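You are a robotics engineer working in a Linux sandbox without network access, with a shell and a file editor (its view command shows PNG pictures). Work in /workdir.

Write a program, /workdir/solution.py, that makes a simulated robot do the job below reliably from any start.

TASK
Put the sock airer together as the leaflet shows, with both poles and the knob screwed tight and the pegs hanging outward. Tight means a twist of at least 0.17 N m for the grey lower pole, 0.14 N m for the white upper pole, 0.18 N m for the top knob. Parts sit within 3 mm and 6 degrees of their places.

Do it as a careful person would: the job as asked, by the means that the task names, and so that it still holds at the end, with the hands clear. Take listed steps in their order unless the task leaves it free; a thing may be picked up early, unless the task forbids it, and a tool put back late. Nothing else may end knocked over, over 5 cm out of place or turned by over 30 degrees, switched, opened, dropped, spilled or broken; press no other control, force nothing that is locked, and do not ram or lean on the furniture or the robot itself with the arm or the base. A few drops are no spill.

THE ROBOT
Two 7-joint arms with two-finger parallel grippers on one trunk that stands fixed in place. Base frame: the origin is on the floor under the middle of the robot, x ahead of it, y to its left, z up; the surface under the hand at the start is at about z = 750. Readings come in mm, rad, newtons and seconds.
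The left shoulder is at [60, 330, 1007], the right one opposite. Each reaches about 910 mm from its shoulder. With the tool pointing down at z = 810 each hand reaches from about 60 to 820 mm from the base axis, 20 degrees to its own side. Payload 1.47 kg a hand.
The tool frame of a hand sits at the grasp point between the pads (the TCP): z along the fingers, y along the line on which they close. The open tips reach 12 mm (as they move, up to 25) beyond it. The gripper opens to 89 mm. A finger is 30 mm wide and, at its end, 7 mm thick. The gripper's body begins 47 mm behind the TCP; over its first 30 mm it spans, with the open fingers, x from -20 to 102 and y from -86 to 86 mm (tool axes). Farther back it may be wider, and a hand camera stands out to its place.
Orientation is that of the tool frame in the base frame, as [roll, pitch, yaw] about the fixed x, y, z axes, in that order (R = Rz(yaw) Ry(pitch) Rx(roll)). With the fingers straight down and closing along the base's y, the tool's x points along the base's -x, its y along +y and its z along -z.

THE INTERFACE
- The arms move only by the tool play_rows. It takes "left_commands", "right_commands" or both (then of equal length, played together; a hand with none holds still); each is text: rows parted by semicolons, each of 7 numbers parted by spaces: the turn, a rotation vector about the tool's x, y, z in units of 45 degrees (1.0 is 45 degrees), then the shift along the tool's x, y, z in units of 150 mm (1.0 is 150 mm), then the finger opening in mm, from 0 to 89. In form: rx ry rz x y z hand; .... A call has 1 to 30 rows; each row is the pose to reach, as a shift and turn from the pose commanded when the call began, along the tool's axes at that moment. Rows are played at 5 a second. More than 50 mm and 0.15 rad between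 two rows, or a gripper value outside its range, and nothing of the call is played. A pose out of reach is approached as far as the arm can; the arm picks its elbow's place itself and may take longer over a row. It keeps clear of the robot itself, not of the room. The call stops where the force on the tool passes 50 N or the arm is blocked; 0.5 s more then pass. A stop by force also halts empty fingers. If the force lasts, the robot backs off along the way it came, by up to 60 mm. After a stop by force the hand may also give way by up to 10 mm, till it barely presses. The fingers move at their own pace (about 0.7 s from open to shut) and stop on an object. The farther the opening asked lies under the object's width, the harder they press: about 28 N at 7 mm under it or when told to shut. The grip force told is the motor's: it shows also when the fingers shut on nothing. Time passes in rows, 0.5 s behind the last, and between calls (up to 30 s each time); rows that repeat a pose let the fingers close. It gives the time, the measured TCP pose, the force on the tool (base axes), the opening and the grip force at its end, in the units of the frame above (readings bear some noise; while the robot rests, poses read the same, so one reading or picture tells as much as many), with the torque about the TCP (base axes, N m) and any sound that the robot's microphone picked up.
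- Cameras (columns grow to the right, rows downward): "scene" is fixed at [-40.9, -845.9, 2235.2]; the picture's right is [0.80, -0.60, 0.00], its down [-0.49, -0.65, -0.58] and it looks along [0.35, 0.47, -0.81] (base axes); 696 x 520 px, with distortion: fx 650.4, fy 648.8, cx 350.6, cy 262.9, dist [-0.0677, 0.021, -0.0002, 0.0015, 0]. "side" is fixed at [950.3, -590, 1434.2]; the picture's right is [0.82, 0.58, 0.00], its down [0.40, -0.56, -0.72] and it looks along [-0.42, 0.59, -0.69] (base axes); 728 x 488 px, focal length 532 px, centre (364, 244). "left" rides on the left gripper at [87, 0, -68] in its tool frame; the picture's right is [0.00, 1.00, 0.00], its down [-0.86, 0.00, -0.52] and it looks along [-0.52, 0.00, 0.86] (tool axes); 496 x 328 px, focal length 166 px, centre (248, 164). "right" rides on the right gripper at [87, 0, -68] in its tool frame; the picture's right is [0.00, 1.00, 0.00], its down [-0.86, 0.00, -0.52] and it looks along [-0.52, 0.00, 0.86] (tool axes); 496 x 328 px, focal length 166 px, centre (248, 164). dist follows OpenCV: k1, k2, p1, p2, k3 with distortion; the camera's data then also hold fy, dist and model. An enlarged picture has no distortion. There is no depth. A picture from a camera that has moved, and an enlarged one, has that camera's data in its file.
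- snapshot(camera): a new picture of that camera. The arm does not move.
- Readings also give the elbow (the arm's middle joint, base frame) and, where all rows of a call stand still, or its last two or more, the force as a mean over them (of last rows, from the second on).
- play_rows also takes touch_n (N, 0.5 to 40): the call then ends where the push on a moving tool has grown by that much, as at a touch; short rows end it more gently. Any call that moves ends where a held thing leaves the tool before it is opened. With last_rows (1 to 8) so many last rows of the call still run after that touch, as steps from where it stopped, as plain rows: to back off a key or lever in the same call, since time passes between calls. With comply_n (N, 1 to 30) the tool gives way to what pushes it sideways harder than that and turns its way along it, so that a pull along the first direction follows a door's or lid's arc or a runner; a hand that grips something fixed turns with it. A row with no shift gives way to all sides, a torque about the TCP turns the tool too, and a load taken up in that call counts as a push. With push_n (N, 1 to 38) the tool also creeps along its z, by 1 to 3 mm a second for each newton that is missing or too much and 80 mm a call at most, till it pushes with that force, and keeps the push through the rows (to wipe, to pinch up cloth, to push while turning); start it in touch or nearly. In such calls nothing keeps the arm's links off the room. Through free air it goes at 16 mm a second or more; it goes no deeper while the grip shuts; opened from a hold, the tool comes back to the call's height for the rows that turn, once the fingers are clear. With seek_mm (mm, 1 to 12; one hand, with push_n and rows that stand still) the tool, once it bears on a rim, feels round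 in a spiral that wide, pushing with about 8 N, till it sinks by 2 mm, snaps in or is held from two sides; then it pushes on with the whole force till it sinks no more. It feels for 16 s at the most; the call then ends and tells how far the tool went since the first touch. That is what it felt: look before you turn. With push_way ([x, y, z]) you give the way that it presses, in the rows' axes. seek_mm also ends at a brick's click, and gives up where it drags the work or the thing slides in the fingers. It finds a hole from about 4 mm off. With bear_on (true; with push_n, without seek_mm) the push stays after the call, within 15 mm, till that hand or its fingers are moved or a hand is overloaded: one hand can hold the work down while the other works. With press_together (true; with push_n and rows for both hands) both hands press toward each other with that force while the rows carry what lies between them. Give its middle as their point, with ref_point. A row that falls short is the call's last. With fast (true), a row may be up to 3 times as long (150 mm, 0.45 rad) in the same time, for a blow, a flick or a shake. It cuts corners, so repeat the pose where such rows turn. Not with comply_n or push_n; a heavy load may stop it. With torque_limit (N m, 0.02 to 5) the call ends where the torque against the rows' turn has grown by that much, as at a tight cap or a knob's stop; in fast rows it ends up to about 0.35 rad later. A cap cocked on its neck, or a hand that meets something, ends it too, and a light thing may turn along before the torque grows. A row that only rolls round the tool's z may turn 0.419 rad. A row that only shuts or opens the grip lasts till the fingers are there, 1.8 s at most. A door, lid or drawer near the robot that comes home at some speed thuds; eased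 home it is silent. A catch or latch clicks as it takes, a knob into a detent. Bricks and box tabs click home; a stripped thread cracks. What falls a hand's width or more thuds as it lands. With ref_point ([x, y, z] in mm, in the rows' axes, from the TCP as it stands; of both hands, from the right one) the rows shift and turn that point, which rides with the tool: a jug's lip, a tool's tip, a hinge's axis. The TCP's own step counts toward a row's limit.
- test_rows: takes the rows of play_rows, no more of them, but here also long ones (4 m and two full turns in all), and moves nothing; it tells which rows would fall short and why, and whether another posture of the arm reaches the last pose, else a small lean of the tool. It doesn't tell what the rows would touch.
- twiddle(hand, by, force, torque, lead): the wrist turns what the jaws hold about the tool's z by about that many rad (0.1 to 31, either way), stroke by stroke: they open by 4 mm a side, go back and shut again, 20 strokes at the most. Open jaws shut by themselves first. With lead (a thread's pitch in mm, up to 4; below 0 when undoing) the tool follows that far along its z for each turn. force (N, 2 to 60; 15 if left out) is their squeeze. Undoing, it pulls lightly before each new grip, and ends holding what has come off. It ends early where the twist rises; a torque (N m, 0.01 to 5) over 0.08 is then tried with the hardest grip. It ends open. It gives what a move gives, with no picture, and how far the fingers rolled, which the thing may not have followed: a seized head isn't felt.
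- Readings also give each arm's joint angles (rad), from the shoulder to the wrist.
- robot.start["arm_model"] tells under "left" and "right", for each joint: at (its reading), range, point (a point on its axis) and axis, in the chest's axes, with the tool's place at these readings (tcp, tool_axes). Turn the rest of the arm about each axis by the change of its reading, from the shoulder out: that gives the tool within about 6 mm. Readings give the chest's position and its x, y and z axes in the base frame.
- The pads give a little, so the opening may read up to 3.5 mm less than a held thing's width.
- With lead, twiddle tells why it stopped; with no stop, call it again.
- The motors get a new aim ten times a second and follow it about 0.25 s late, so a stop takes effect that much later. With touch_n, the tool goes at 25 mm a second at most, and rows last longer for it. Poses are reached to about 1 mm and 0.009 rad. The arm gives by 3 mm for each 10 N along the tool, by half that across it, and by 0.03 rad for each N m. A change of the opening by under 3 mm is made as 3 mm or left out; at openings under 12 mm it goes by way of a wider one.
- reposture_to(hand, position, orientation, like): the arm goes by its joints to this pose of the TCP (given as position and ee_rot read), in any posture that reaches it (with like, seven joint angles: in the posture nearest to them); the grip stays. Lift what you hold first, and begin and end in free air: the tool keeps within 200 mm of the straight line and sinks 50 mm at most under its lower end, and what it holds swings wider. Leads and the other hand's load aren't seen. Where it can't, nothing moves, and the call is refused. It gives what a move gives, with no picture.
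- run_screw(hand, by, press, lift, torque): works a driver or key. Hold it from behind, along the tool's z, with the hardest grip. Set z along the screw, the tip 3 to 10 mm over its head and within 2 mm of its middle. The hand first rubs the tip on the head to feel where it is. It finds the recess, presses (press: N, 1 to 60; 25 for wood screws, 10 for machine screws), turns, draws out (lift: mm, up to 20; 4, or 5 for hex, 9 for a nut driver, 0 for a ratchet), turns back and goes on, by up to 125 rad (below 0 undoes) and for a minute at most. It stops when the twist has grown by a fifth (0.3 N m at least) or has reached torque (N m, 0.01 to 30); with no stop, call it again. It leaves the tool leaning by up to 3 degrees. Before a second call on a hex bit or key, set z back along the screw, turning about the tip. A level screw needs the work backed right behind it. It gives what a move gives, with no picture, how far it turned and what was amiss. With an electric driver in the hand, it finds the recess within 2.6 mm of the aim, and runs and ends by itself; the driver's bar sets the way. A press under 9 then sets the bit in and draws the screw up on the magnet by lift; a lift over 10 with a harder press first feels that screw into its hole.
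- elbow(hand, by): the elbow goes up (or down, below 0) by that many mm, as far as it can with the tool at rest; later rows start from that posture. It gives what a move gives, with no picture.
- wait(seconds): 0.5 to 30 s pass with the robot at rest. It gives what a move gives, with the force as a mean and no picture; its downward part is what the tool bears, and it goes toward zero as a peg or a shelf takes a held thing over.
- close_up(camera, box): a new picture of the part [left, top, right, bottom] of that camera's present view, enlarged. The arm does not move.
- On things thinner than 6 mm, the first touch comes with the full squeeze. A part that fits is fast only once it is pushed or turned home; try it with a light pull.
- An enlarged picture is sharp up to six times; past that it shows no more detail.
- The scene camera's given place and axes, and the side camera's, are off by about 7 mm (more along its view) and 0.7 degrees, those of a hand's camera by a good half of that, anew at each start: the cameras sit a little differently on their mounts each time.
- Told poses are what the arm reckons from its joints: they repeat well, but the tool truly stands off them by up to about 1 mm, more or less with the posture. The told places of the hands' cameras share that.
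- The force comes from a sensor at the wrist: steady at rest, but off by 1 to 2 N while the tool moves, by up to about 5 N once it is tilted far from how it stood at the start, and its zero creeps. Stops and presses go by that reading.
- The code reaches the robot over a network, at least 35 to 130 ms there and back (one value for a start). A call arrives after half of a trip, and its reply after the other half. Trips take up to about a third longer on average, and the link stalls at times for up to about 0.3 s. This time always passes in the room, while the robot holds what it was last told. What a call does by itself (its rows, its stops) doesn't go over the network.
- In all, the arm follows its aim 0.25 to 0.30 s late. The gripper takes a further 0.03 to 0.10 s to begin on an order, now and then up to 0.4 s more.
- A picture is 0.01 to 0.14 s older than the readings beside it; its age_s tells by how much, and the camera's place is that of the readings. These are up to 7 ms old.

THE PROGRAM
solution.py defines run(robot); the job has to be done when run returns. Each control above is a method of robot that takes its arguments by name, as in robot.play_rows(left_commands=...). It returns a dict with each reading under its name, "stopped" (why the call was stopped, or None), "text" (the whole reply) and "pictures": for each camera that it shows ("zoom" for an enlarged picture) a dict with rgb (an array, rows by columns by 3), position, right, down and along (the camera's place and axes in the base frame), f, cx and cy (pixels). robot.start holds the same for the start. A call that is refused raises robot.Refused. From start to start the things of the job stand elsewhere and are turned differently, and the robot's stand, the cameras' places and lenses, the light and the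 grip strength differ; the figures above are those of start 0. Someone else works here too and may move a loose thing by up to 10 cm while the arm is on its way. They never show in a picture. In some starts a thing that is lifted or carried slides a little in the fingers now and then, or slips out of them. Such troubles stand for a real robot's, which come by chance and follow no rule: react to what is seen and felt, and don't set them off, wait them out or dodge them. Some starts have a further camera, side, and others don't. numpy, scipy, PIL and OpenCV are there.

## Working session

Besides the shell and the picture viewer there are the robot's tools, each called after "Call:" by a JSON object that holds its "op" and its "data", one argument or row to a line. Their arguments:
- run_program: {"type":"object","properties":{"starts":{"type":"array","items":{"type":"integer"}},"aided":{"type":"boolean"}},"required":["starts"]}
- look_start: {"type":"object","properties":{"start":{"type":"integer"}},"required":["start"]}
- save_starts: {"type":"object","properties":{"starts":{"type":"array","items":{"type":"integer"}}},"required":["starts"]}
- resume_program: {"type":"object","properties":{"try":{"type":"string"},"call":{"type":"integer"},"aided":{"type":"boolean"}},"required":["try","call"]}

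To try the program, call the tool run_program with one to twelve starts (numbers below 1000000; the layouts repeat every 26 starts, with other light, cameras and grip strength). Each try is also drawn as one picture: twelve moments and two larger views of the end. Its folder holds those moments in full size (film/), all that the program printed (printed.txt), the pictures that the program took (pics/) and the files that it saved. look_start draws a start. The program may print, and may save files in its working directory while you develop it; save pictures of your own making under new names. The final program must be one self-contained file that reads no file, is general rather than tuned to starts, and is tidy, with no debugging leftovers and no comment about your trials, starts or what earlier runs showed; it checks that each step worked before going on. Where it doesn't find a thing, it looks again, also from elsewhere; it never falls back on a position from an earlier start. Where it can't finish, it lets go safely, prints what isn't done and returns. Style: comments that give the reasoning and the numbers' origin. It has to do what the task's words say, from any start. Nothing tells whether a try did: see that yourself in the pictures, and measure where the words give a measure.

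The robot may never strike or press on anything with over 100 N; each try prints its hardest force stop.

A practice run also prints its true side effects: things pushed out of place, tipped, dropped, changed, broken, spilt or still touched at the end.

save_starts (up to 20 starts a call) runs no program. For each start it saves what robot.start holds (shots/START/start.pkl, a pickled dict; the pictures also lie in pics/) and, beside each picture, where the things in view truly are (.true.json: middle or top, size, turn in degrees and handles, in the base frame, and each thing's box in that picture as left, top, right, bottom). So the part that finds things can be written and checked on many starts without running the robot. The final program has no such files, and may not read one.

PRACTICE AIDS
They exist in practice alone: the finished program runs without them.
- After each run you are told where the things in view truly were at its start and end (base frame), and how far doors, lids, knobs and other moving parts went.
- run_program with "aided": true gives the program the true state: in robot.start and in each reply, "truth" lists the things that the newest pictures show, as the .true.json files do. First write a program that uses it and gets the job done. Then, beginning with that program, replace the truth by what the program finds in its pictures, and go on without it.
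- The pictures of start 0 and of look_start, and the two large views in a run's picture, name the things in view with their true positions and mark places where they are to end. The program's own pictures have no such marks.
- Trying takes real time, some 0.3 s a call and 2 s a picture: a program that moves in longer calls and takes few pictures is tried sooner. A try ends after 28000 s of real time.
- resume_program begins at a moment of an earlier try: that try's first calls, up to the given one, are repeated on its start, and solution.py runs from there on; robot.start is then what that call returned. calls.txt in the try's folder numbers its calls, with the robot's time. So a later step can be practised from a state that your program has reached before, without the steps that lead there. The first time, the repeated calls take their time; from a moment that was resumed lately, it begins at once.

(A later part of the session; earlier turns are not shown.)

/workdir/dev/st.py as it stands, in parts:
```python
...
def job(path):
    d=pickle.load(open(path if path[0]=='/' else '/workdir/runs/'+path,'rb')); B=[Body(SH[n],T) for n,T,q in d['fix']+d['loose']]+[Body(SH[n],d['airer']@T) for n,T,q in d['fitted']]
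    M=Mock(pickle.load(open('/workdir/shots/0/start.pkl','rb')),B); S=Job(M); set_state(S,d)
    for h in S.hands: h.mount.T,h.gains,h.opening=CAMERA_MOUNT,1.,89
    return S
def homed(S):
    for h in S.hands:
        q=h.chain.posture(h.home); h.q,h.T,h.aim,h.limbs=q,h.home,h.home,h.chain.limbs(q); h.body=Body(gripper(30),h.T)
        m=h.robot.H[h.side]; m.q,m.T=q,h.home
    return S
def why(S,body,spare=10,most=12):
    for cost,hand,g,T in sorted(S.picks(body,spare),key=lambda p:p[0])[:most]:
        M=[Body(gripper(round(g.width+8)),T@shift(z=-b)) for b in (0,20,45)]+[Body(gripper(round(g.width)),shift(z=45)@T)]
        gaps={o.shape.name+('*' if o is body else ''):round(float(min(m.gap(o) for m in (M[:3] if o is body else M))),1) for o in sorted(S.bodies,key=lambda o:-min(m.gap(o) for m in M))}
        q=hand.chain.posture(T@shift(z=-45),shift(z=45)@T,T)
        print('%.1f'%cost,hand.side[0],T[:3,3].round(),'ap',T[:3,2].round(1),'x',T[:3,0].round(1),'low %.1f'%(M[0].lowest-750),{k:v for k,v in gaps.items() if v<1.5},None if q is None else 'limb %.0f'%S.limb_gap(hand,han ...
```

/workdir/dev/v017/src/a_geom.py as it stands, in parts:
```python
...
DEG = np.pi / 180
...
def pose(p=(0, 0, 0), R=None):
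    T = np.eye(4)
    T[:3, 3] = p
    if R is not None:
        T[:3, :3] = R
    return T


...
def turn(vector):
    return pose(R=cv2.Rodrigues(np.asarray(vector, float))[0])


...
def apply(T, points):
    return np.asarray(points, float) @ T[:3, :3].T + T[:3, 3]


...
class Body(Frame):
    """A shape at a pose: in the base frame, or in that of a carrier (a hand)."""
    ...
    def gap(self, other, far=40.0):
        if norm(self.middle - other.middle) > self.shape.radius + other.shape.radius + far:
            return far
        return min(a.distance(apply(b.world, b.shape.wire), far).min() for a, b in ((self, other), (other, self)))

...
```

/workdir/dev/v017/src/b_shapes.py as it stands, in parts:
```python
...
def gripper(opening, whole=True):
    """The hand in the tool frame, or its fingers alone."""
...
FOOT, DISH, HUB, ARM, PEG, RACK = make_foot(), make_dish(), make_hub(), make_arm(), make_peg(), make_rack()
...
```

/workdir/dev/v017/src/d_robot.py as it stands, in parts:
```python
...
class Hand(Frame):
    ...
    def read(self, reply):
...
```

View /workdir/runs/017_start25/film.png

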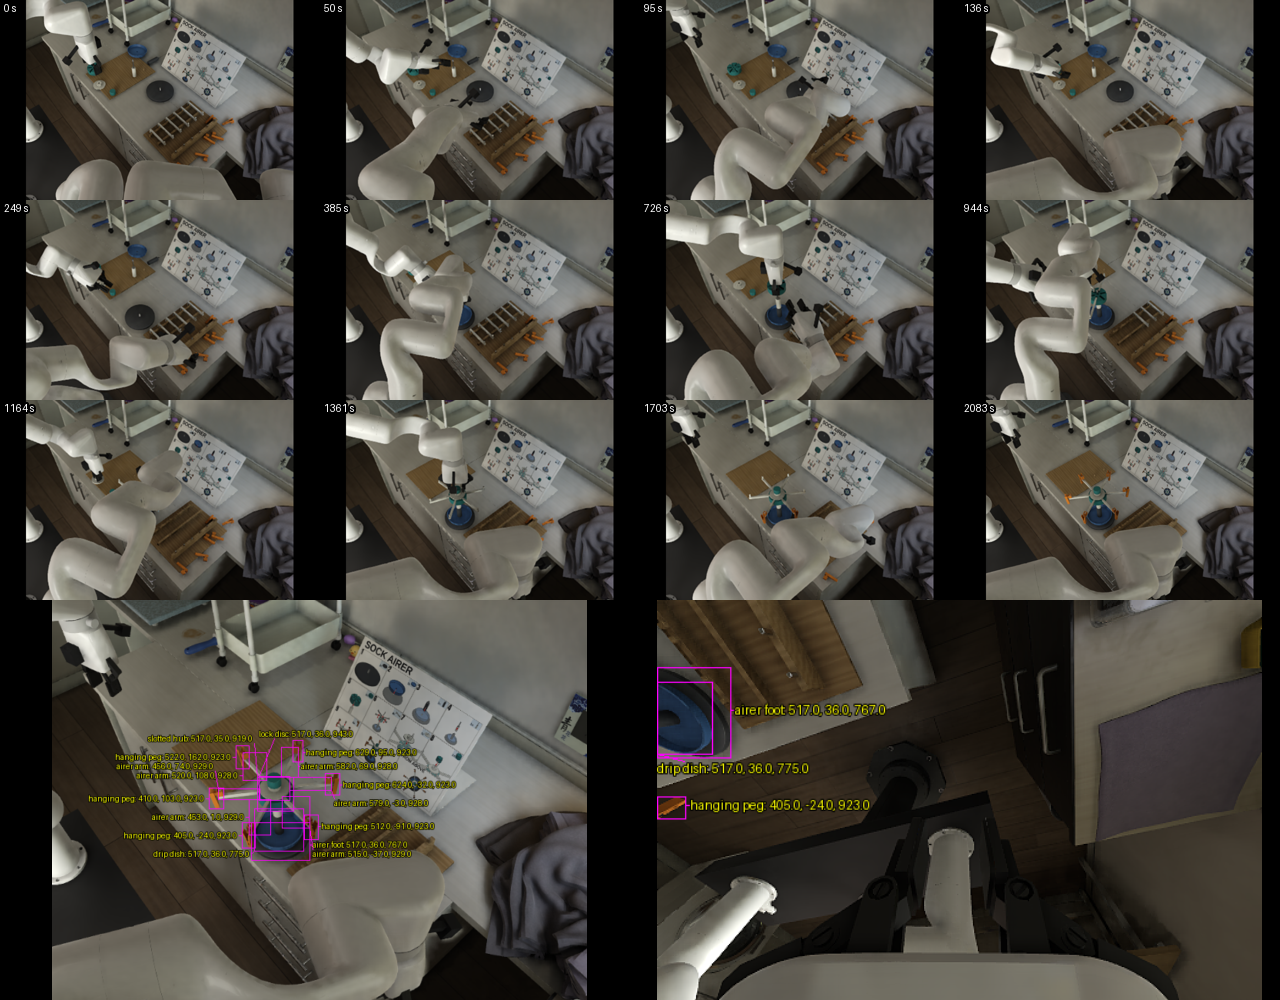

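```bash
cd /workdir; cat rng; W=250 N=34 ./rng 017_start46 1129 1157 all; echo; W=220 N=40 ./rng 017_start38 215 243
```

```text
#!/bin/bash
# rng RUN FROMCALL TOCALL [all]: log lines by call number
f=/workdir/runs/$1/log.txt; [ -f $f ] || f=/tmp/mock_$1/log.txt
awk -v a=$2 -v b=$3 '{ if (match($0,/^\[[0-9]+ /)) n=substr($0,2,RLENGTH-2)+0; if (n>=a && n<=b) print }' $f | { [ -n "$4" ] && cat || grep -v '   \. [lr] '; } | sed -E "s/ q \[[^]]*\]//; s/(left|right) joints allow a turn about the tool's z of: \[[^]]*\]//; s/ +/ /g; s/\[ /[/g; s/ \]/]/g; s/^\[([0-9]+) [0-9]+ [0-9]+ (p[0-9]+)\]/\1 \2/; s/the force on the tool changed by as much as was asked.*/TOUCH/" | cut -c1-${W:-190} | head -${N:-60}
1129 p223 airer True T([567.09 -114.57 750.7] [-0. -0. -45.5]) 1 [0.0, 0.0, 0.0, 0.0, 0.6, 0.9, 0.0, 0.0, 0.94, 0.0, 0.0, 0.2, 0.0]
1129 p223 INSPECT <peg [650.6 -199.9 937.] tilt3.7 yaw-43.1 q0.95> 2 T([-0.74 -0.01 1.] [-0.7 4. 2.4]) z 186.3
1129 p223 === SAVED peg1
1129 p223 no grasp <peg [814.2 -432.2 765.] tilt85.8 yaw80.1 q0.88> 302 0
1129 p223 DRAG right <peg [814.2 -432.2 765.] tilt85.8 yaw80.1 q0.88> [-103.94 -59.98 0.] T([805. -413.76 799.53] [117.3 117.3 15.6]) False
1130 p223 . r play [645.6 -196.5 1008.4] e [0. -0.2 0.5] F [1. -0.2 -0.1] M [0.01 0.17 0.] w 0.00 22.90
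1131 p223 . r repo [645.4 -196.5 1058.3] e [-0.1 0. -0.] F [0.6 0. -0.4] M [-0.04 0.11 0.] w 0.00 23.20
1132 p223 . r repo [792. -412.4 842.8] e [0.2 -0.1 0.3] F [1.9 0. 0.4] M [0. 0.26 -0.01] w 0.00 22.80
1133 p223 . r play {'touch_n': 6.0} [804.5 -414.2 800.1] e [-0.5 -0.4 0.6] F [0.9 -0.3 -0.6] M [0.03 0.13 0.] w 0.00 23.10
1134 p223 . r play {'touch_n': 3} [804.8 -413.4 795.5] e [0. 0. 0.] F [0.8 0.3 0.4] M [-0.05 0.16 -0.02] w 0.00 22.30 stopped in row 9 (right hand): TOUCH
1135 p223 . r play [804.3 -413.7 795.4] e [-0.5 -0.3 1.2] F [1.3 0.5 1.] M [0.05 0.12 0.] w 0.00 23.10
1136 p223 . r play {'touch_n': 10} [728.2 -457.9 794.7] e [-0.5 -0.6 0.5] F [0.8 0.1 -0.4] M [-0.02 0.13 -0.02] w 0.00 22.80
1137 p223 . r play {'touch_n': 10} [700.7 -473.8 794.] e [-0.2 -0.4 -0.2] F [1.2 -0.2 -0.1] M [0.03 0.2 0.] w 0.00 22.40
1138 p223 . r play [687.5 -472.6 836.8] e [0.1 -0.3 -0.2] F [0.9 -0.2 -0.2] M [0.03 0.14 0.] w 0.00 22.90
1138 p223 LOST <peg [814.2 -432.2 765.] tilt85.8 yaw80.1 q0.88>
1138 p223 TROUBLE there is no getting at the peg
1139 p223 . r wait {'seconds': 0.5} [687.1 -472.6 836.7] e [-0.3 -0.3 -0.3] F [1.2 0.1 -0.5] M [-0.02 0.17 -0.02] w 0.00 23.20
1141 p224 . r repo [752.3 -460.1 902.6] e [0.2 -0.2 -0.] F [1.4 -0.5 0.1] M [0.06 0.23 0.03] w 0.00 23.20
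1142 p224 . r repo [784.5 -411.7 979.9] e [0.1 -0.1 0.1] F [1.7 -0.1 -0.5] M [0.03 0.22 0.05] w 0.00 22.50
1143 p224 . r wait {'seconds': 0.5} [784.3 -411.7 979.6] e [-0.1 -0.1 -0.2] F [1.2 -0.4 -0.2] M [0.05 0.19 0.05] w 0.00 22.90
1145 p225 . r repo [733.7 -543.7 929.7] e [-0.2 0.2 0.3] F [0.7 0.2 -0.6] M [0.06 0.06 0.06] w 0.00 23.10
1146 p225 . r wait {'seconds': 0.5} [733.7 -544. 929.9] e [-0.2 -0.1 0.5] F [1.3 -0.4 -0.4] M [0.07 0.11 0.15] w 0.00 22.70
1147 p226 found <peg [814.9 -430.3 764.7] tilt86.1 yaw80.5 q0.85>
1147 p226 no grasp <peg [814.9 -430.3 764.7] tilt86.1 yaw80.5 q0.85> 296 0
1147 p226 DRAG right <peg [814.9 -430.3 764.7] tilt86.1 yaw80.5 q0.85> [-27.51 -47.62 0.] T([799.15 -411.22 803.63] [168.5 0. 51.8]) False
1148 p226 . r play [733.7 -544. 929.9] e [-0.2 -0.1 0.5] F [1.1 -0.7 -0.6] M [0.12 0.08 0.15] w 0.00 22.40
1149 p226 . r repo [698.4 -550.3 829.2] e [0.3 0.1 0.5] F [1.4 -0.4 0.2] M [0.02 0.22 0.1] w 0.00 22.40
1150 p226 . r repo [720.3 -530.8 822.8] e [-0.4 0.3 0.4] F [0.8 0. 0.] M [-0.02 0.14 0.] w 0.00 22.30
1151 p226 . r repo [773.2 -408.6 891.5] e [-0.7 -0.2 0.7] F [0.9 0.1 0.1] M [0.01 0.14 -0.02] w 0.00 22.90
1152 p226 . r repo [774. -408.9 840.1] e [0.1 -0.5 -0.7] F [0.7 -0.5 -0.4] M [0.06 0.09 0.03] w 0.00 22.50
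1153 p226 . r play {'touch_n': 6.0} [799.2 -411.6 803.2] e [0.1 -0.4 -0.4] F [1. 0.3 -0.3] M [-0.02 0.12 -0.04] w 0.00 23.10
1154 p226 . r play {'touch_n': 3} [799.3 -411.2 798.6] e [0. 0. 0.] F [0.8 -0.1 0.1] M [0.01 0.09 -0.02] w 0.00 22.80 stopped in row 10 (right hand): TOUCH
1155 p226 . r play [799.3 -411.2 798.5] e [0. 0. 1.2] F [1.1 0. 1.4] M [0. 0.14 -0.03] w 0.00 22.90
1156 p226 . r play {'touch_n': 10} [771.9 -459.2 796.9] e [0.1 -0.4 -0.4] F [0.9 0.1 -0.2] M [0. 0.11 -0.03] w 0.00 22.60

216 p63 hover 0.84 [-1.26 0.28 0.27]
223 p64 held 0.81 1 T([-0.34 -0. -0.13] [0. 0.2 -0.1])
223 p64 PASS left grey pole to w 24 T([0. 0. 67.02] [61.6 -169.1 -0.]) True T([487.52 -91.67 1031.77] [39.2 -37.9 -18.9])
234 p65 SET DOWN left grey pole T([475.78 474.18 783.68] [127.3 -127.3 0.])
239 p65 LOST <grey pole [475.9 489.9 762.1] tilt89.8 yaw0.1 q0.81>
243 p65 CRASH Traceback (most recent call last):
 File "solution.py", line 2256, in run
 try: _run(_Proxy(robot))
 ~~~~^^^^^^^^^^^^^^^
 File "solution.py", line 2181, in run
 job.assemble()
 ~~~~~~~~~~~~^^
 File "solution.py", line 2234, in _resume
 if robot.start['clock']<5: return _assemble(self)
 ~~~~~~~~~^^^^^^
 File "solution.py", line 2155, in assemble
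 self.build()
 ~~~~~~~~~~^^
 File "solution.py", line 2161, in build
 self.persist(self.fit_part, step)
 ~~~~~~~~~~~~^^^^^^^^^^^^^^^^^^^^^
 File "solution.py", line 2145, in persist
 return action(*arguments)
 File "solution.py", line 2114, in fit_part
 self.put_on(step)
 ~~~~~~~~~~~^^^^^^
 File "solution.py", line 2070, in put_on
 hand, seat, T, opening, q = self.fetch(step)
 ~~~~~~~~~~^^^^^^
 File "solution.py", line 1948, in fetch
 self.hand_over(hand, *passing)
 ~~~~~~~~~~~~~~^^^^^^^^^^^^^^^^
 File "solution.py", line 1732, in hand_over
 self.measure(body, [hand.look(body.middle, body.shape.radius + 5) for hand in (taker, giver)])
 ~~~~~~~~~~~~^^^^^^^^^^^^^^^^^^^^^^^^^^^^^^^^^^^^^^^^^^^^^^^^^^^^^^^^^^^^^^^^^^^^^^^^^^^^^^^^^^
 File "solution.py", line 1304, in measure
 slack = slack or ((0.15, 5) if len({view.station for view in views}) > 1 else (0.005, 0.3))
 ^^^^^^^^^^^^
AttributeError: 'NoneType' object has no attribute 'station'
```

```bash
cd /workdir; sed -n '75,209p' src/d_robot.py
```

```text
            if q is not None:
                q[[4, 6]] = wrap(q[[4, 6]])
                if self.easy(q) and all(self.easy(self.solve(other, q)) for other in then):
                    return q
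        return None


class Hand(Frame):
    """T is the tool's pose as measured, aim the one commanded, from which rows are reckoned."""

    def __init__(self, robot, side):
        super().__init__(np.eye(4))
        self.robot, self.side, self.sign = robot, side, 1 if side == "left" else -1
        self.chain, self.mount, self.gains = Chain(robot.start, side), Frame(CAMERA_MOUNT), 1.0
        self.shoulder = self.chain.points[1]
        self.home = shift(350, 440 * self.sign, 1080) @ turn(0.3 * self.sign * Z) @ DOWN
        self.home_joints = self.chain.posture(self.home)
        self.other = self.held = self.grasp = None
        self.read(robot.start)
        self.aim, self.opening, self.swaying = self.T, min(self.width, WIDE_OPEN), True

    def read(self, reply):
        position, rot, self.q, self.force, self.torque = (
            np.array(reply[f"{self.side}_{key}"], float)
            for key in ("position", "ee_rot", "joint angles", "force", "wrist_torque"))
        T = pose(position, Rotation.from_euler("xyz", rot).as_matrix())
        if np.abs(T - self.T).max() > 0.15:
            self.station = Frame(T)
        self.T, self.width = T, reply[self.side + "_grip_width"]
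        self.body, self.limbs = Body(gripper(round(self.width)), T), self.chain.limbs(self.q)

    @contextlib.contextmanager
    def supposed(self, q):
        """For planning: within this, the arm counts as standing at those joint angles."""
        real = self.q, self.T, self.body, self.limbs
        self.q, self.T, self.limbs = q, self.chain.forward(q)[0], self.chain.limbs(q)
        self.body = Body(self.body.shape, self.T)
        yield
        self.q, self.T, self.body, self.limbs = real

    def call(self, control, aim=None, **arguments):
        reply = getattr(self.robot, control)(**arguments)
        self.read(reply)
        self.other.read(reply)
        short = aim is None or reply["stopped"] or "push_n" in arguments or "out of reach" in reply["text"]
        self.aim = self.T if short else aim
        self.swaying = self.other.swaying = control != "wait"
        trace(self, control, arguments, reply)  #DEV
        return reply

    def play(self, poses, opening=None, **options):
        """Plays the poses as rows, and tells why they were stopped, if they were."""
        self.opening = self.opening if opening is None else np.clip(opening, 0, WIDE_OPEN)
        steps = [inv(self.aim) @ T for T in poses]
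        rows = [(*turn_of(D) / (45 * DEG), *D[:3, 3] / 150, self.opening) for D in steps]
        options[self.side + "_commands"] = ";".join(" ".join(f"{v:.5f}" for v in row) for row in rows)
        return self.call("play_rows", poses[-1], **options)["stopped"]

    def line(self, T, step=40.0, **options):
        """Goes straight to T by rows of at most step mm and 0.14 rad."""
        far, turned = apart(self.aim, T)
        n = int(max(far / step, turned / 0.14)) + 1
        poses = [between(self.aim, T, (i + 1) / n) for i in range(n)]
        for i in range(0, n, 30):
            if stopped := self.play(poses[i:i + 30], **options):
                return stopped
        return None

    def fingers(self, opening):
        return self.play([self.aim], opening)

    def settle(self):
        """After a move the arm sways for most of a second, by up to half a degree, and more than it reads."""
        if self.swaying:
            self.call("wait", self.aim, seconds=0.5)

    def trim(self, T, **options):
        """Goes to T and takes out what the arm falls short. The height matters least."""
        for _ in range(4):
            stopped = self.line(T @ inv(self.T) @ self.aim, **options)
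            self.settle()
            if stopped or close(shift(z=(T - self.T)[2, 3] * 0.7) @ self.T, T, 0.3, 0.007):
                break

    def swing_to(self, q):
        """Goes straight in the joints, in pieces short enough that the tool's arc is never refused."""
        for joints in np.linspace(self.q, q, int(np.abs(q - self.q)[:6].max() / 0.8) + 2)[1:]:
            T = self.chain.forward(joints)[0]
            try:
                stopped = self.call("reposture_to", T, hand=self.side, position=T[:3, 3].tolist(), like=joints.tolist(),
                                    orientation=Rotation.from_matrix(T[:3, :3]).as_euler("xyz").tolist())["stopped"]
            except self.robot.Refused:
                note("refused", T[:3, 3], self.q, joints, sys.exc_info()[1])  #DEV
                stopped = next(filter(None, (self.line(self.chain.forward(part)[0], touch_n=15)
                                             for part in np.linspace(self.q, joints, 5)[1:])), None)
            if stopped:
                return stopped
        return None

    def look(self, point=None, radius=0.0):
        """The camera's whole view, or the part round a point enlarged; None if that is out of view."""
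        self.settle()
        half = 1.0
        if point is not None:
            c = apply(inv(self.T @ self.mount.T), point)
            pixel = PICTURE / 2 + FOCAL * c[:2] / max(c[2], 1)
            if not (0 < pixel[0] < PICTURE[0] and 0 < pixel[1] < PICTURE[1]):
                return None
            half = max(FOCAL * radius * norm(c) / c[2] ** 2 / PICTURE[1], 1 / 12)      # sharp up to six times
        if half > 0.45:
            picture = self.robot.snapshot(camera=self.side)["pictures"][self.side]
        else:
            pixel = np.clip(pixel, half * PICTURE, (1 - half) * PICTURE)
            box = np.r_[pixel - half * PICTURE, pixel + half * PICTURE].round().astype(int).tolist()
            picture = self.robot.close_up(camera=self.side, box=box)["pictures"]["zoom"]
        fingers = Body(gripper(round(self.width), whole=False), np.eye(4), self.station)
        view = View(picture, self.station, self.mount, self.gains, [fingers, self.other.body])
        keep(self, picture, view)  #DEV
        return view


def gaze(point, far, bearing, lean, roll=0.0):
    """The tool pose whose camera looks at point from that far and that bearing, lean off the vertical.

    At roll 0 the hand stays on the robot's side of the camera, where its joints are easiest.
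    """
    way = -np.array([np.cos(bearing) * np.sin(lean), np.sin(bearing) * np.sin(lean), np.cos(lean)])
    return pose(point - far * way) @ swing(-Z, way) @ turn(roll * Z) @ LOOKING_DOWN


@functools.cache
def gazes(far, lean):
    return [gaze(np.zeros(3), far, bearing * DEG, lean * DEG, roll * DEG) for bearing in range(0, 360, 30) for roll in range(0, 360, 60)]
```

```bash
cd /workdir; W=260 N=22 ./rng 017_start38 215 239 all; ./sv 017_start46 224:226; cp pics/a.png pics/b.png
```

```text
215 p62 . l wait {'seconds': 0.5} [711.6 199.7 823.6] e [-0. 0. 0.3] F [0.1 -0.1 0.] M [0.02 0.02 0.01] w 48.10 0.00
216 p63 hover 0.84 [-1.26 0.28 0.27]
217 p63 . l play {'touch_n': 6.0} [710.1 200.7 818.9] e [-0.1 -0.1 0.2] F [-0.1 -0.1 0.1] M [0.01 -0.01 -0.01] w 48.10 0.00
218 p63 . l play {'touch_n': 6.0} [708. 207.4 779.1] e [-0.5 -0.1 -0.2] F [0.1 0.1 0.] M [0. 0.01 0.] w 48.10 0.10
219 p63 . l play [708.1 207.2 779.4] e [-0.4 -0.3 0.1] F [-0.1 -0.2 0.1] M [0.01 -0.02 -0.01] w 24.70 28.20
220 p63 . l play {'touch_n': 12} [708.4 207.4 794.9] e [-0.1 -0.1 0.6] F [0. 0.2 -1.] M [-0.04 0.03 0.] w 24.70 28.50
221 p63 . l play [708.5 207.6 824.2] e [0. 0.1 -0.1] F [-0.1 0.2 -1.1] M [-0.02 0.01 -0.01] w 24.70 27.80
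222 p63 . l wait {'seconds': 0.5} [708.6 207.6 824.1] e [0.1 0.1 -0.2] F [0.1 0.1 -0.9] M [-0.02 0.03 -0.01] w 24.70 28.00
223 p64 held 0.81 1 T([-0.34 -0. -0.13] [0. 0.2 -0.1])
223 p64 PASS left grey pole to w 24 T([0. 0. 67.02] [61.6 -169.1 -0.]) True T([487.52 -91.67 1031.77] [39.2 -37.9 -18.9])
224 p64 . r repo [349.5 -440.4 1079.8] e [-0.5 -0.4 -0.2] F [0.1 0.1 0.2] M [-0.02 0.01 0.01] w 20.30 0.00
225 p64 . l repo [602.6 0.9 942.9] e [-0. -0.2 0.8] F [-0.4 0.7 -1.3] M [-0.1 -0.04 0.02] w 24.70 27.60
226 p64 . l repo [475.9 -85.7 1051.9] e [-0.2 -0.8 0.6] F [0.2 0.1 -0.9] M [-0.02 0.03 -0.04] w 24.40 27.70
227 p64 . r play [350.2 -440.1 1079.6] e [0.2 -0.1 -0.4] F [-0.1 0. 0.2] M [-0.01 -0.02 0.02] w 44.50 0.00
228 p64 . l repo [488.9 173.3 1073.] e [-0. 0.6 -0.1] F [0.2 0.2 -0.8] M [0. 0.04 -0.01] w 24.40 28.50
229 p64 . l repo [349.6 440.1 1080.5] e [-0.4 0.1 0.5] F [-0.2 0.2 -1.] M [-0.05 0.01 0.01] w 24.40 27.80
230 p64 . r repo [371.9 -421.7 1111.2] e [-0.2 0.5 0.3] F [-0.1 -0.2 0.5] M [0.06 0.02 0.02] w 44.50 0.00
231 p64 . r repo [426.9 -334.5 1115.3] e [0.2 0.6 -0.1] F [-0.1 -0.1 0.4] M [0.01 0.06 0.] w 44.50 0.00
232 p64 . r repo [413.7 -143.7 1097.1] e [-0.1 1. -0.1] F [-0.3 -0.1 0.4] M [-0.05 0.03 -0.03] w 44.50 0.10
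233 p64 . r wait {'seconds': 0.5} [414. -145.1 1096.9] e [0.2 -0.4 -0.3] F [-0.3 -0.1 0.5] M [-0.05 0.04 -0.04] w 44.50 0.10
234 p65 SET DOWN left grey pole T([475.78 474.18 783.68] [127.3 -127.3 0.])
235 p65 . l repo [475.6 474.1 829.2] e [-0.2 -0.1 0.5] F [0. 0.1 -0.8] M [0.02 0. 0.01] w 24.40 27.40
```

View /workdir/pics/b.png

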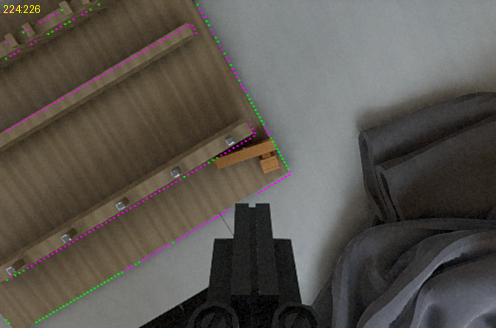

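```bash
cd /workdir; cat > /tmp/t.py <<'EOF'
exec(open('/workdir/dev/st.py').read())
S=homed(job('017_start46/state_peg1.pkl')); b=[b for b in S.loose if b.shape is PEG][0]
print(b,S.rack)
for p,r in (([804.3,-413.7,795.4],[117.3,117.3,15.6]),([799.3,-411.2,798.5],[168.5,0,51.8])):
    T=pose(p)@turn(np.array(r)*DEG); H=Body(gripper(0),T); print(T[:3,2].round(2),T[:3,0].round(2),'rack',H.gap(S.rack),'peg',H.gap(b),'low',H.lowest)
print('socket',apply(b.T,8*Z),'jaws',apply(b.T,(17,0,-38)),'handles',apply(b.T,(17,0,16)))
why(S,b,most=16)
EOF
python /tmp/t.py 2>&1 | cut -c1-200; sed -n '1,74p' src/d_robot.py
```

```text
<st.Body object at 0x7fc2d7f31fd0> <st.Body object at 0x7fc2d7f31e80>
[ 0.29 -0.03 -0.96] [ 0.    1.   -0.03] rack 0.9831256866455078 peg 0.5812397003173828 low 769.6934868181338
[ 0.56 -0.06 -0.83] [0.83 0.02 0.56] rack -3.1752023696899414 peg 0.4829273223876953 low 769.0133669381407
socket [ 822.02 -433.54  765.62] jaws [ 779.73 -408.91  762.33] handles [ 832.79 -418.16  766.3 ]
0.5 r [ 782. -410.  781.] ap [ 0.1 -0.  -1. ] x [ 1.  -0.2  0.1] low 4.7 {'rack': -8.7} limb 56
0.6 r [ 782. -409.  785.] ap [ 0.1 -0.  -1. ] x [ 1.  -0.2  0.1] low 8.2 {'rack': -5.6} limb 56
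0.8 r [ 777. -409.  785.] ap [ 0.1 -0.  -1. ] x [ 1.  -0.2  0.1] low 8.4 {'rack': -5.9} limb 57
0.9 r [ 782. -410.  780.] ap [ 0.4 -0.1 -0.9] x [ 0.9 -0.2  0.4] low -0.1 {'rack': -12.1} limb 54
0.9 r [ 781. -409.  786.] ap [ 0.1 -0.  -1. ] x [ 1.  -0.2  0.1] low 10.1 {'rack': -5.2} limb 57
0.9 r [ 815. -425.  782.] ap [ 0.4 -0.1 -0.9] x [ 0.9 -0.2  0.4] low 3.0 {'rack': -13.6} limb 56
0.9 r [ 776. -408.  776.] ap [ 0.4 -0.1 -0.9] x [ 0.9 -0.2  0.4] low -3.2 {'rack': -10.7} limb 51
0.9 r [ 821. -426.  785.] ap [ 0.4 -0.1 -0.9] x [ 0.9 -0.2  0.4] low 6.1 {'rack': -10.4} limb 57
0.9 r [ 809. -424.  779.] ap [ 0.4 -0.1 -0.9] x [ 0.9 -0.2  0.4] low -0.2 {'rack': -14.9} limb 50
0.9 r [ 789. -411.  783.] ap [ 0.4 -0.1 -0.9] x [ 0.9 -0.2  0.4] low 3.1 {'rack': -9.0} limb 44
1.0 r [ 781. -409.  783.] ap [ 0.4 -0.1 -0.9] x [ 0.9 -0.2  0.4] low 3.0 {'rack': -9.6} limb 57
1.0 r [ 775. -408.  780.] ap [ 0.4 -0.1 -0.9] x [ 0.9 -0.2  0.4] low -0.1 {'rack': -10.8} limb 54
1.0 r [ 814. -424.  785.] ap [ 0.4 -0.1 -0.9] x [ 0.9 -0.2  0.4] low 6.1 {'rack': -13.6} limb 54
1.1 r [ 820. -425.  788.] ap [ 0.4 -0.1 -0.9] x [ 0.9 -0.2  0.4] low 9.2 {'rack': -10.4} limb 58
1.1 r [ 807. -423.  782.] ap [ 0.4 -0.1 -0.9] x [ 0.9 -0.2  0.4] low 2.9 {'rack': -14.7} limb 48
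1.1 r [ 787. -410.  786.] ap [ 0.4 -0.1 -0.9] x [ 0.9 -0.2  0.4] low 6.2 {'rack': -8.4} limb 44
# ----------------------------------------------------------------------------------------
# The robot: kinematics, and one hand with its camera.
# ----------------------------------------------------------------------------------------
DOWN = pose(R=np.diag([1.0, -1, -1]))       # fingers down, camera on the side away from the robot
CAMERA_MOUNT = frame_zy((86.6, 0, -67.5), (-0.5178, 0, 0.8555), (-0.8555, 0, -0.5178))
LOOKING_DOWN = frame_zy((0, 0, 0), -Z, -X) @ inv(CAMERA_MOUNT)
PICTURE, FOCAL = np.array([496, 328]), 166.1
# Balls that enclose an arm: column, shoulder, upper arm, elbow, forearm, wrist, flange.
LIMB_RADII = np.array([75, 75, 110, 85, 75, 80, 115, 85, 75, 65, 65, 65, 70, 85, 65, 55, 50])
WIDE_OPEN = 89


class Trouble(Exception):
    """A step went wrong; a new attempt may mend it."""


class Chain:
    """An arm's kinematics, from the model that the robot gives at the start."""

    def __init__(self, start, side):
        model = start["arm_model"][side]
        chest = pose(start["chest position"], np.transpose(start["chest axes"]))
        self.at, self.range = np.array(model["at"]), np.array(model["range"])
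        self.points, self.axes = apply(chest, model["point"]), unit(model["axis"] @ chest[:3, :3].T)
        tool = chest @ pose(model["tcp"], np.transpose(model["tool_axes"]))
        self.tool = frame_zy(tool[:3, 3], tool[:3, 2], tool[:3, 1])

    def forward(self, q):
        """The tool's pose, and a point and the direction of each joint's axis."""
        R, t, points, axes = np.eye(3), np.zeros(3), np.empty((7, 3)), np.empty((7, 3))
        for i, vector in enumerate(self.axes * (q - self.at)[:, None]):
            points[i], axes[i] = R @ self.points[i] + t, R @ self.axes[i]
            R = R @ cv2.Rodrigues(vector)[0]
            t = points[i] - R @ self.points[i]
        return pose(t, R) @ self.tool, points, axes

    def limbs(self, q):
        """The middles of the balls that enclose the arm."""
        T, points, axes = self.forward(q)
        shoulder, upper, elbow, wrist = points[[1, 2, 3, 5]]
        fore = wrist + axes[4] * (axes[4] @ (elbow - wrist))
        return np.vstack([shoulder - np.outer((180, 90), Z), shoulder + np.outer((0, 0.35, 0.6, 0.85), upper - shoulder),
                          elbow, fore + np.outer(np.arange(7) / 6, wrist - fore), apply(T, np.outer((-260, -205, -160), Z))])

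    def solve(self, T, q):
        """Damped Newton steps from q. The third joint stays, which keeps the elbow's side."""
        for _ in range(30):
            now, points, axes = self.forward(q)
            spin = cv2.Rodrigues(T[:3, :3] @ now[:3, :3].T)[0][:, 0]
            error = np.concatenate([(T - now)[:3, 3] / 300, spin])
            if np.abs(error).max() < 3e-4:
                return q
            J = np.vstack([cross(axes, now[:3, 3] - points).T / 300, axes.T]) * (1, 1, 0, 1, 1, 1, 1)
            step = J.T @ np.linalg.solve(J @ J.T + 1e-3 * np.eye(6), error)
            q = q + step * min(1, 0.6 / np.abs(step).max())
        return None

    def easy(self, q):
        """Whether rows can be trusted there: off the stops, with the elbow and wrist not straight."""
        return (q is not None and (q > self.range[:, 0] + 0.15).all() and (q < self.range[:, 1] - 0.15).all()
                and 0.6 < q[3] < 2.85 and 0.3 < abs(q[5]) < 2.7)

    def may_reach(self, T, spare=0.0):
        """A quick test: the wrist, 250 mm behind the TCP, is at most 725 mm from the shoulder."""
        return math.dist(T[:3, 3] - 250 * T[:3, 2], self.points[1]) < 725 - spare

    def posture(self, T, *then, swivels=(0.0, 0.8, -0.8)):
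        """Easy joint angles for T, from which the poses then are reached as well; or None."""
        if not all(map(self.may_reach, (T, *then))):
            return None
        wrist = apply(T, -250 * Z) - self.points[1]
        bearing = np.arctan2(wrist[1], wrist[0]) * self.axes[0, 2]
        for swivel in swivels:
            q = self.solve(T, np.array([bearing - swivel / 2, 0.1, swivel, 1.7, 0, 1.2, 0]))
```

```bash
cd /workdir; grep -H "DRAG" runs/01[2-6]*/log.txt | sed -E 's/ +/ /g' | cut -c1-210 | head; cat dev/pegs.py
```

```text
runs/012_start26/log.txt:[844 1616 126 p187] DRAG right <peg [ 612.3 -263.6 765.8] tilt84.3 yaw132.6 q0.88> [ 0.03 20. 0. ] T([ 593.42 -248.86 795.18] [127.3 127.3 0. ]) 2.00
runs/012_start30/log.txt:[899 1680 166 p198] DRAG right <peg [ 631.3 -375.1 765.7] tilt86.6 yaw113.5 q0.87> [17.47 30.33 -0. ] T([ 615.39 -354.5 794.68] [127.3 127.3 0. ]) 3.25
runs/012_start32/log.txt:[888 1592 142 p203] DRAG right <peg [ 791.2 -374.8 764.1] tilt83.2 yaw-11.0 q0.80> [20. -0.05 0. ] T([ 801.77 -358.78 787.62] [117.7 117.7 16.9]) 3.00
runs/012_start34/log.txt:[827 1541 153 p191] DRAG right <peg [ 557.5 -239.9 802.3] tilt10.6 yaw30.5 q0.87> [18.35 29.8 -0. ] T([ 571.19 -224.01 814.15] [127.3 127.3 0. ]) 23.25
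runs/014_start104/log.txt:[817 1453 108 p202] DRAG right <peg [ 611.4 -263.5 764.8] tilt86.0 yaw132.5 q0.91> [17.53 30.29 0. ] T([ 596.27 -254.31 798.82] [166.3 -68.9 0. ]) 0
runs/014_start108/log.txt:[777 1392 89 p190] DRAG right <peg [ 509.8 -347.7 765.2] tilt85.3 yaw-85.3 q0.80> [10. 17.32 0. ] T([ 516.18 -364.24 798.48] [127.3 127.3 0. ]) 0
runs/014_start108/log.txt:[859 1502 99 p211] DRAG right <peg [ 631.1 -375.3 765.2] tilt86.5 yaw113.4 q0.83> [17.5 30.31 0. ] T([ 619.74 -361.65 798.4 ] [127.3 127.3 0. ]) 0
runs/014_start109/log.txt:[772 1376 99 p195] DRAG right <peg [ 535.7 -334.3 765.5] tilt85.3 yaw-50.0 q0.87> [-49.94 -2.45 -0. ] T([ 590.39 -342.18 791.44] [127.3 127.3 0. ]) 40
runs/014_start109/log.txt:[773 1380 104 p195] DRAG right <peg [ 535.7 -334.3 765.5] tilt85.3 yaw-50.0 q0.87> [-49.94 -2.45 -0. ] T([ 590.39 -342.18 791.44] [ 127.3 -127.3 0. ]) 40
runs/014_start109/log.txt:[774 1386 112 p195] DRAG right <peg [ 418.3 -355.1 767.1] tilt85.6 yaw175.1 q0.91> [ 2.45 -49.94 -0. ] T([ 401.22 -318.83 785.9 ] [180. 0. 0.]) 40
"""python dev/pegs.py SEED N: random peg lies round the rack -> what take() would do"""
import sys; _a=sys.argv[1:]
exec(open('/workdir/dev/st.py').read())
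from scipy.spatial import ConvexHull
S=job('011_start4/state_peg6.pkl'); rng=np.random.default_rng(int(_a[0])); step=STEPS[-1]
for b in S.fitted: b.T=S.seats[b]
for h in S.hands:
    q=h.chain.posture(h.home); h.q,h.T,h.limbs=q,h.home,h.chain.limbs(q); h.body=Body(gripper(30),h.T)
H=ConvexHull(PEG.corners).equations; com=np.array([11.5,0,-3.])
def rest(d):
    n=H[np.argmin(np.where(H[:,:3]@d>.1,-(H[:,:3]@com+H[:,3])/np.maximum(H[:,:3]@d,.1),1e9)),:3]; return swing(n,-Z)
LIES=[turn(k*np.pi/2*X)@turn(-k*4*DEG*X) for k in(1,-1)]*2+[rest(-X)]*2+[rest(X)]
def lie():
    while 1:
        T=turn(rng.uniform(0,7)*Z)@LIES[rng.integers(len(LIES))]@pose(-PEG.middle); p=rng.uniform((-200,-230),(230,40)); on=abs(p[0])<160 and p[1]>-184
        b=Body(PEG,S.rack.T@shift(*p,8*on-Body(PEG,T).lowest)@T)
        if Body(PEG,shift(z=1)@b.T).gap(S.rack)>0.3 and S.edge_distance(b.middle)>10 and min(b.gap(o) for o in S.fixtures if o is not S.rack)>10 and not(on and p[1]>-30): return b,p
_LOG=open('/dev/null','w'); res=[]
class Did(Exception): pass
def pick(hand,body,grasp,T,opening,q): raise Did('pick %s w%d c%.1f f%d tilt%d open%d'%(hand.side[0],grasp.width,grasp.cost,grasp.final,angle(T[:3,2],-Z)/DEG,opening),hand,grasp)
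S.pick=pick
def note(*a):
    if a[0]=='DRAG': raise Did('drag',a[3])
for i in range(int(_a[1])):
    b,p=lie(); t=time.process_time(); out=[]
    for k in range(3):
        S.loose=[b]; plan=S.planner(step)
        try: S.take(step,plan)
        except Trouble: out.append('NONE'); break
        except Did as d:
            out.append(d.args[0])
            if out[-1]=='drag': b.T=pose(d.args[1])@b.T; out.append(str(d.args[1][:2].round()))
            else: out.append('passes%d'%min(n for n in range(4) if n==3 or plan(*d.args[1:],n))); break
    print(i,p.round(),'tilt%d axis%d'%(angle(b.T[:3,2],Z)/DEG,np.arctan2(b.T[1,2],b.T[0,2])/DEG),*out,'%.0fs'%(time.process_time()-t),flush=True)
```

```bash
cd /workdir; cat dev/mock.py | cut -c1-330
```

```text
"""Kinematic stand-in for the robot: python dev/mock.py LAYOUT ; runs /workdir/solution.py in /tmp/mock_N"""
exec(open('/workdir/dev/tools.py').read())
import runpy
SH={s.name:s for s in (FOOT,DISH,HUB,ARM,PEG,RACK,LOWER,UPPER,DISC,KNOB,BOARD,LEAFLET,TROLLEY,LAUNDRY)}
def _vis():
    V={}; cyl=lambda s,r,a,b,n=32:s.prism(circle(n)[:,:2]*r,a,b,edges=False)
    V['foot']=cyl(cyl(Shape(''),74.3,0,13.2,48),4.05,13,33.4,16)
    s=cyl(Shape(''),56.5,0,3.5)
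    for k in range(36): s.prism([(54,0),(56.4,0),(60.9,18),(57.9,18)],-5.3,5.3,turn(Z*k*10*DEG)@ACROSS,edges=False)
    V['dish']=s; s=cyl(cyl(Shape(''),40,0,18),12.3,18,28)
    for T in SIXTHS:
        a=np.linspace(6.17,53.83,6)*DEG; s.prism([(7.45,4.3)]+list(zip(40*np.cos(a),40*np.sin(a))),18,28,T,edges=False)
    V['hub']=s
    for sh in (LOWER,UPPER,DISC,KNOB):
        s=Shape('')
        for c,_,_ in sh.blocks: cyl(s,norm(c[0,:2]),c[:,2].min(),c[:,2].max(),24)
        V[sh.name]=s
    return {k:v.done() for k,v in V.items()}
VIS=_vis(); COL=dict(dark=(45,45,48),blue=(40,70,130),teal=(25,100,95),white=(190,190,185),orange=(150,80,25),wood=(110,88,60))
def render(C,f,c,bodies):
    g=np.stack(np.meshgrid(np.arange(496),np.arange(328)),-1); d=(np.dstack([(g-c+.5)/f,np.ones((328,496))])@C[:3,:3].T).astype('float32'); e=C[:3,3]
    depth=np.where(d[...,2]<0,(750-e[2])/np.minimum(d[...,2],-1e-6),1e9).astype('float32'); im=np.full((328,496,3),112,'float32'); L=unit([.3,.45,.85]); Ci=inv(C)
    for b in bodies:
        if not b.shape.tint: continue
        W=b.world
        for corners,N,o in VIS.get(b.shape.name,b.shape).blocks:
            p=apply(Ci@W,corners)
            if p[:,2].max()<5: continue
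            if p[:,2].min()>2:
                u=c+f*p[:,:2]/p[:,2:]; a=np.maximum(0,u.min(0)-1).astype(int); z=np.minimum((496,328),u.max(0)+2).astype(int)
                if (z<=a).any(): continue
            else: a,z=(0,0),(496,328)
            sl=np.s_[a[1]:z[1],a[0]:z[0]]; Nw=(N@W[:3,:3].T).astype('float32'); gap=(o-N@apply(inv(W),e)).astype('float32'); rate=np.tensordot(Nw,d[sl],(1,2)); rate[rate==0]=1e-9; at=gap[:,None,None]/rate
            en=np.where(rate<0,at,0); t=en.max(0); hit=(t<np.where(rate>0,at,1e9).min(0))&(t<depth[sl])&(t>0)
            depth[sl][hit]=t[hit]; im[sl][hit]=(.7 if b.shape is HUB and corners[:,2].max()<19 else 1)*(.7+.35*(Nw@L))[en[:,hit].argmax(0)][:,None]*np.array(COL[b.shape.tint])*(.3 if b.shape.name=='hand' else 1)
    return np.clip(cv2.GaussianBlur(im,(0,0),.7),0,255).astype('uint8')
_R=np.random.default_rng(int(os.environ.get('SEED',1))); _E={k:(_R.normal(0,.5,(3,7)),_R.uniform(0,6,3)) for k in('left','right')}
def err(h,q): A,p=_E[h.side]; return .6*np.sin(A@q+p)
class Refused(Exception): pass
class Mock:
    Refused=Refused
    def __init__(s,start,bodies):
        s.bodies=bodies; s.clock=0; s.base=start; s.H={}; s.n=0; s.stack=[b for b in bodies if b.shape is FOOT]
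        for side in('left','right'):
            h=Frame(np.eye(4)); h.chain=Chain(start,side); h.q=np.array(start[side+'_joint angles']); h.T=h.chain.forward(h.q)[0]; h.w=89; h.held=None; h.side=side; s.H[side]=h
        s.start={**start,**s.reply()}
    def reply(s,stopped=None,text=''):
        r=dict(clock=s.clock,stopped=stopped,text=text+(stopped or ''),pictures={}); s.n+=1
        for k,h in s.H.items():
            r|={k+'_position':(h.T[:3,3]+err(h,h.q)).round(1),k+'_ee_rot':Rotation.from_matrix(h.T[:3,:3]).as_euler('xyz').round(3),k+'_force':getattr(h,'F',[0,0,0]),k+'_wrist_torque':[0,0,0],k+'_grip_width':round(h.w,1),k+'_grip_force':0,k+'_joint angles':h.q}
        return r
    def check(s,h):
        G=Body(gripper(round(h.w)),h.T); o=s.H['left' if h.side=='right' else 'right']
        for b in s.bodies+[Body(gripper(round(o.w)),o.T)]:
            if b is not h.held and G.gap(b,3)<-2.2: print('MOCK HIT',s.n,h.side,b.shape.name,G.gap(b,3).round(1)); return True
    def seat(s,b):
        F=s.stack[0].world; p=apply(inv(F),b.world[:3,3]); z=SEATS.get(b.shape)
        if z is not None and abs(norm(p[:2])-{ARM:22,PEG:120}.get(b.shape,0))<4 and p[2]>z-5: return p[2]-z,True
        return apply(b.world,b.shape.corners)[:,2].min()-750,False
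    def play_rows(s,left_commands=None,right_commands=None,touch_n=None,push_n=None,**kw):
        h=s.H['left' if left_commands else 'right']; rows=np.array([r.split() for r in (left_commands or right_commands).split(';')],float); T0=h.T.copy(); assert len(rows)<=30
        s.clock+=.7; hit=False
        for r in rows:
            T=T0@pose(r[3:6]*150)@turn(r[:3]*45*DEG); d,a=apart(T,h.T); assert d<=50.1 and a<=.15,(d,a); assert 0<=r[6]<=89
            q=h.chain.solve(T,h.q); q=h.chain.posture(T) if q is None and s.n<6 else q; s.clock+=max(.2,d/25 if touch_n else 0)
            if q is None or (np.abs(q)>3.06).any(): print('MOCK REACH',s.n); return s.reply(text='out of reach')
            down=max(0,h.T[2,3]-T[2,3]-.01); h.T,h.q=T,q
            if h.held and h.held.carrier is h and h.held.shape is not FOOT and (touch_n or push_n):
                over,_=s.seat(h.held)
                if over<0 and down or push_n: h.T=shift(z=-over)@h.T; return s.reply(None if push_n else 'touch')
            if h.w==0 and not h.held:
                for b in s.bodies:
                    if b.shape is PEG and Body(gripper(0,False),h.T).gap(b,3)<0:
                        if touch_n and down>.5: return s.reply('touch')
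                        if touch_n: b.T=shift(*(rows[0][3:6]*150@T0[:3,:3].T)[:2])@b.T
            F=s.stack[0]; p=apply(inv(h.T),apply(F.T,30*Z))
            if len(s.stack)==1 and h.w==20 and abs(p[0])<15 and 6<abs(p[1])<14 and 0<p[2]<25: F.T=shift(*(h.T[:2,1]*(np.sign(p[1])*6-p[1])))@F.T; h.F=10*h.T[:3,1]*np.sign(p[1])
            else: h.F=[0,0,0]
            s.grip(h,r[6]); hit=hit or s.check(h)
        return s.reply()
    def grip(s,h,o):
        other=s.H['left' if h.side=='right' else 'right']
        if h.held and o>h.w+1:
            b=h.held; h.held=None; W=b.world
            if other.held is b: b.carrier=other; b.T=inv(other.T)@W
            else: b.carrier=None; b.T=W
        if h.held: return
        if o<h.w:
            for b in s.bodies:
                p=apply(inv(h.T)@b.world,dense(b.shape)); t=tip_of(o+7); p=p[(abs(p[:,0])<15)&(abs(p[:,1])<h.w/2+.5)&(p[:,2]<t)&(p[:,2]>t-37)]
                if len(p) and np.ptp(p[:,1])>o:
                    h.w=np.ptp(p[:,1])-.5; h.held=b
                    if b.carrier is None: b.T=shift(y=-(p[:,1].max()+p[:,1].min())/2)@inv(h.T)@b.T; b.carrier=h
                    return
        h.w=o
    def reposture_to(s,hand,position,orientation,like):
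        h=s.H[hand]; T=pose(position,Rotation.from_euler('xyz',orientation).as_matrix()); q=h.chain.solve(T,np.array(like)); T=pose(-err(h,q))@T; q=h.chain.solve(T,q); s.clock+=1+np.abs(q-h.q).max()/.8; h.T,h.q=T,q; s.check(h); return s.reply()
    def wait(s,seconds): s.clock+=seconds; return s.reply()
    def twiddle(s,hand,by,force=15,torque=None,lead=None):
        h=s.H[hand]; s.grip(h,0) if not h.held else 0; s.clock+=20
        if h.held: h.T=shift(z=-s.seat(h.held)[0])@h.T
        s.grip(h,h.w+8); return s.reply(text=TWIDDLE_TEXT)
    def close_up(s,camera,box):
        h=s.H.get(camera,s.H['left']); C=h.T@CAMERA_MOUNT; k=min(496/(box[2]-box[0]),328/(box[3]-box[1])); c=np.array([248,164])+k*(np.array([248,164])-[(box[0]+box[2])/2,(box[1]+box[3])/2]); s.n+=1; s.clock+=.5
        B=s.bodies+[Body(gripper(round(g.w),g is not h),g.T) for g in s.H.values()]
        return dict(pictures=dict(zoom=dict(rgb=render(C,FOCAL*k,c,B),position=C[:3,3]+err(h,h.q),right=C[:3,0],down=C[:3,1],along=C[:3,2],f=FOCAL*k,cx=c[0],cy=c[1])))
    def snapshot(s,camera): return dict(pictures={camera:s.close_up(camera,[0,0,496,328])['pictures']['zoom']})
@functools.cache
def dense(sh):
    p=lattice(sh.low,sh.high,1. if sh.radius<50 else 2.).reshape(-1,3) if sh.radius<100 else sh.wire
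    return np.vstack([p[abs(sh.distance(p)+.7)<.7],sh.wire])
SEATS={DISH:16,LOWER:20,UPPER:90,HUB:155,ARM:175,DISC:185,KNOB:201,PEG:185}; TWIDDLE_TEXT='stopped: the twist at the wrist rose to the torque asked for'
if os.path.exists('/workdir/dev/mock_more.py'): exec(open('/workdir/dev/mock_more.py').read())
if __name__=='__main__':
    n=int(sys.argv[1]); B=[Body(SH[k],T) for k,T in pickle.load(open(f'/workdir/dev/layouts/{n}.pkl','rb'))]
    for b in B:
        if b.shape in (DISH,HUB,DISC,KNOB,LOWER,UPPER) and b.T[2,2]>.99: b.T=shift(*b.T[:2,3],758 if b.T[2,3]>754 else 750)@turn(heading(b.T)*Z)
    os.makedirs(f'/tmp/mock_{n}',exist_ok=True); os.chdir(f'/tmp/mock_{n}'); os.system('rm -f views.pkl')
    M=Mock(pickle.load(open('/workdir/shots/0/start.pkl','rb')),B); G=runpy.run_path('/workdir/solution.py'); cal=G['Survey'].calibrate
    def calibrate(S):
        cal(S)
        for h in S.hands: h.mount.T=CAMERA_MOUNT@pose(_R.normal(0,.2,3))@turn(_R.normal(0,.0007,3))
    G['Survey'].calibrate=calibrate; G['run'](M); print('mock',n,'done: clock %.0f calls %d cpu %.0f'%(M.clock,M.n,time.process_time()))
```

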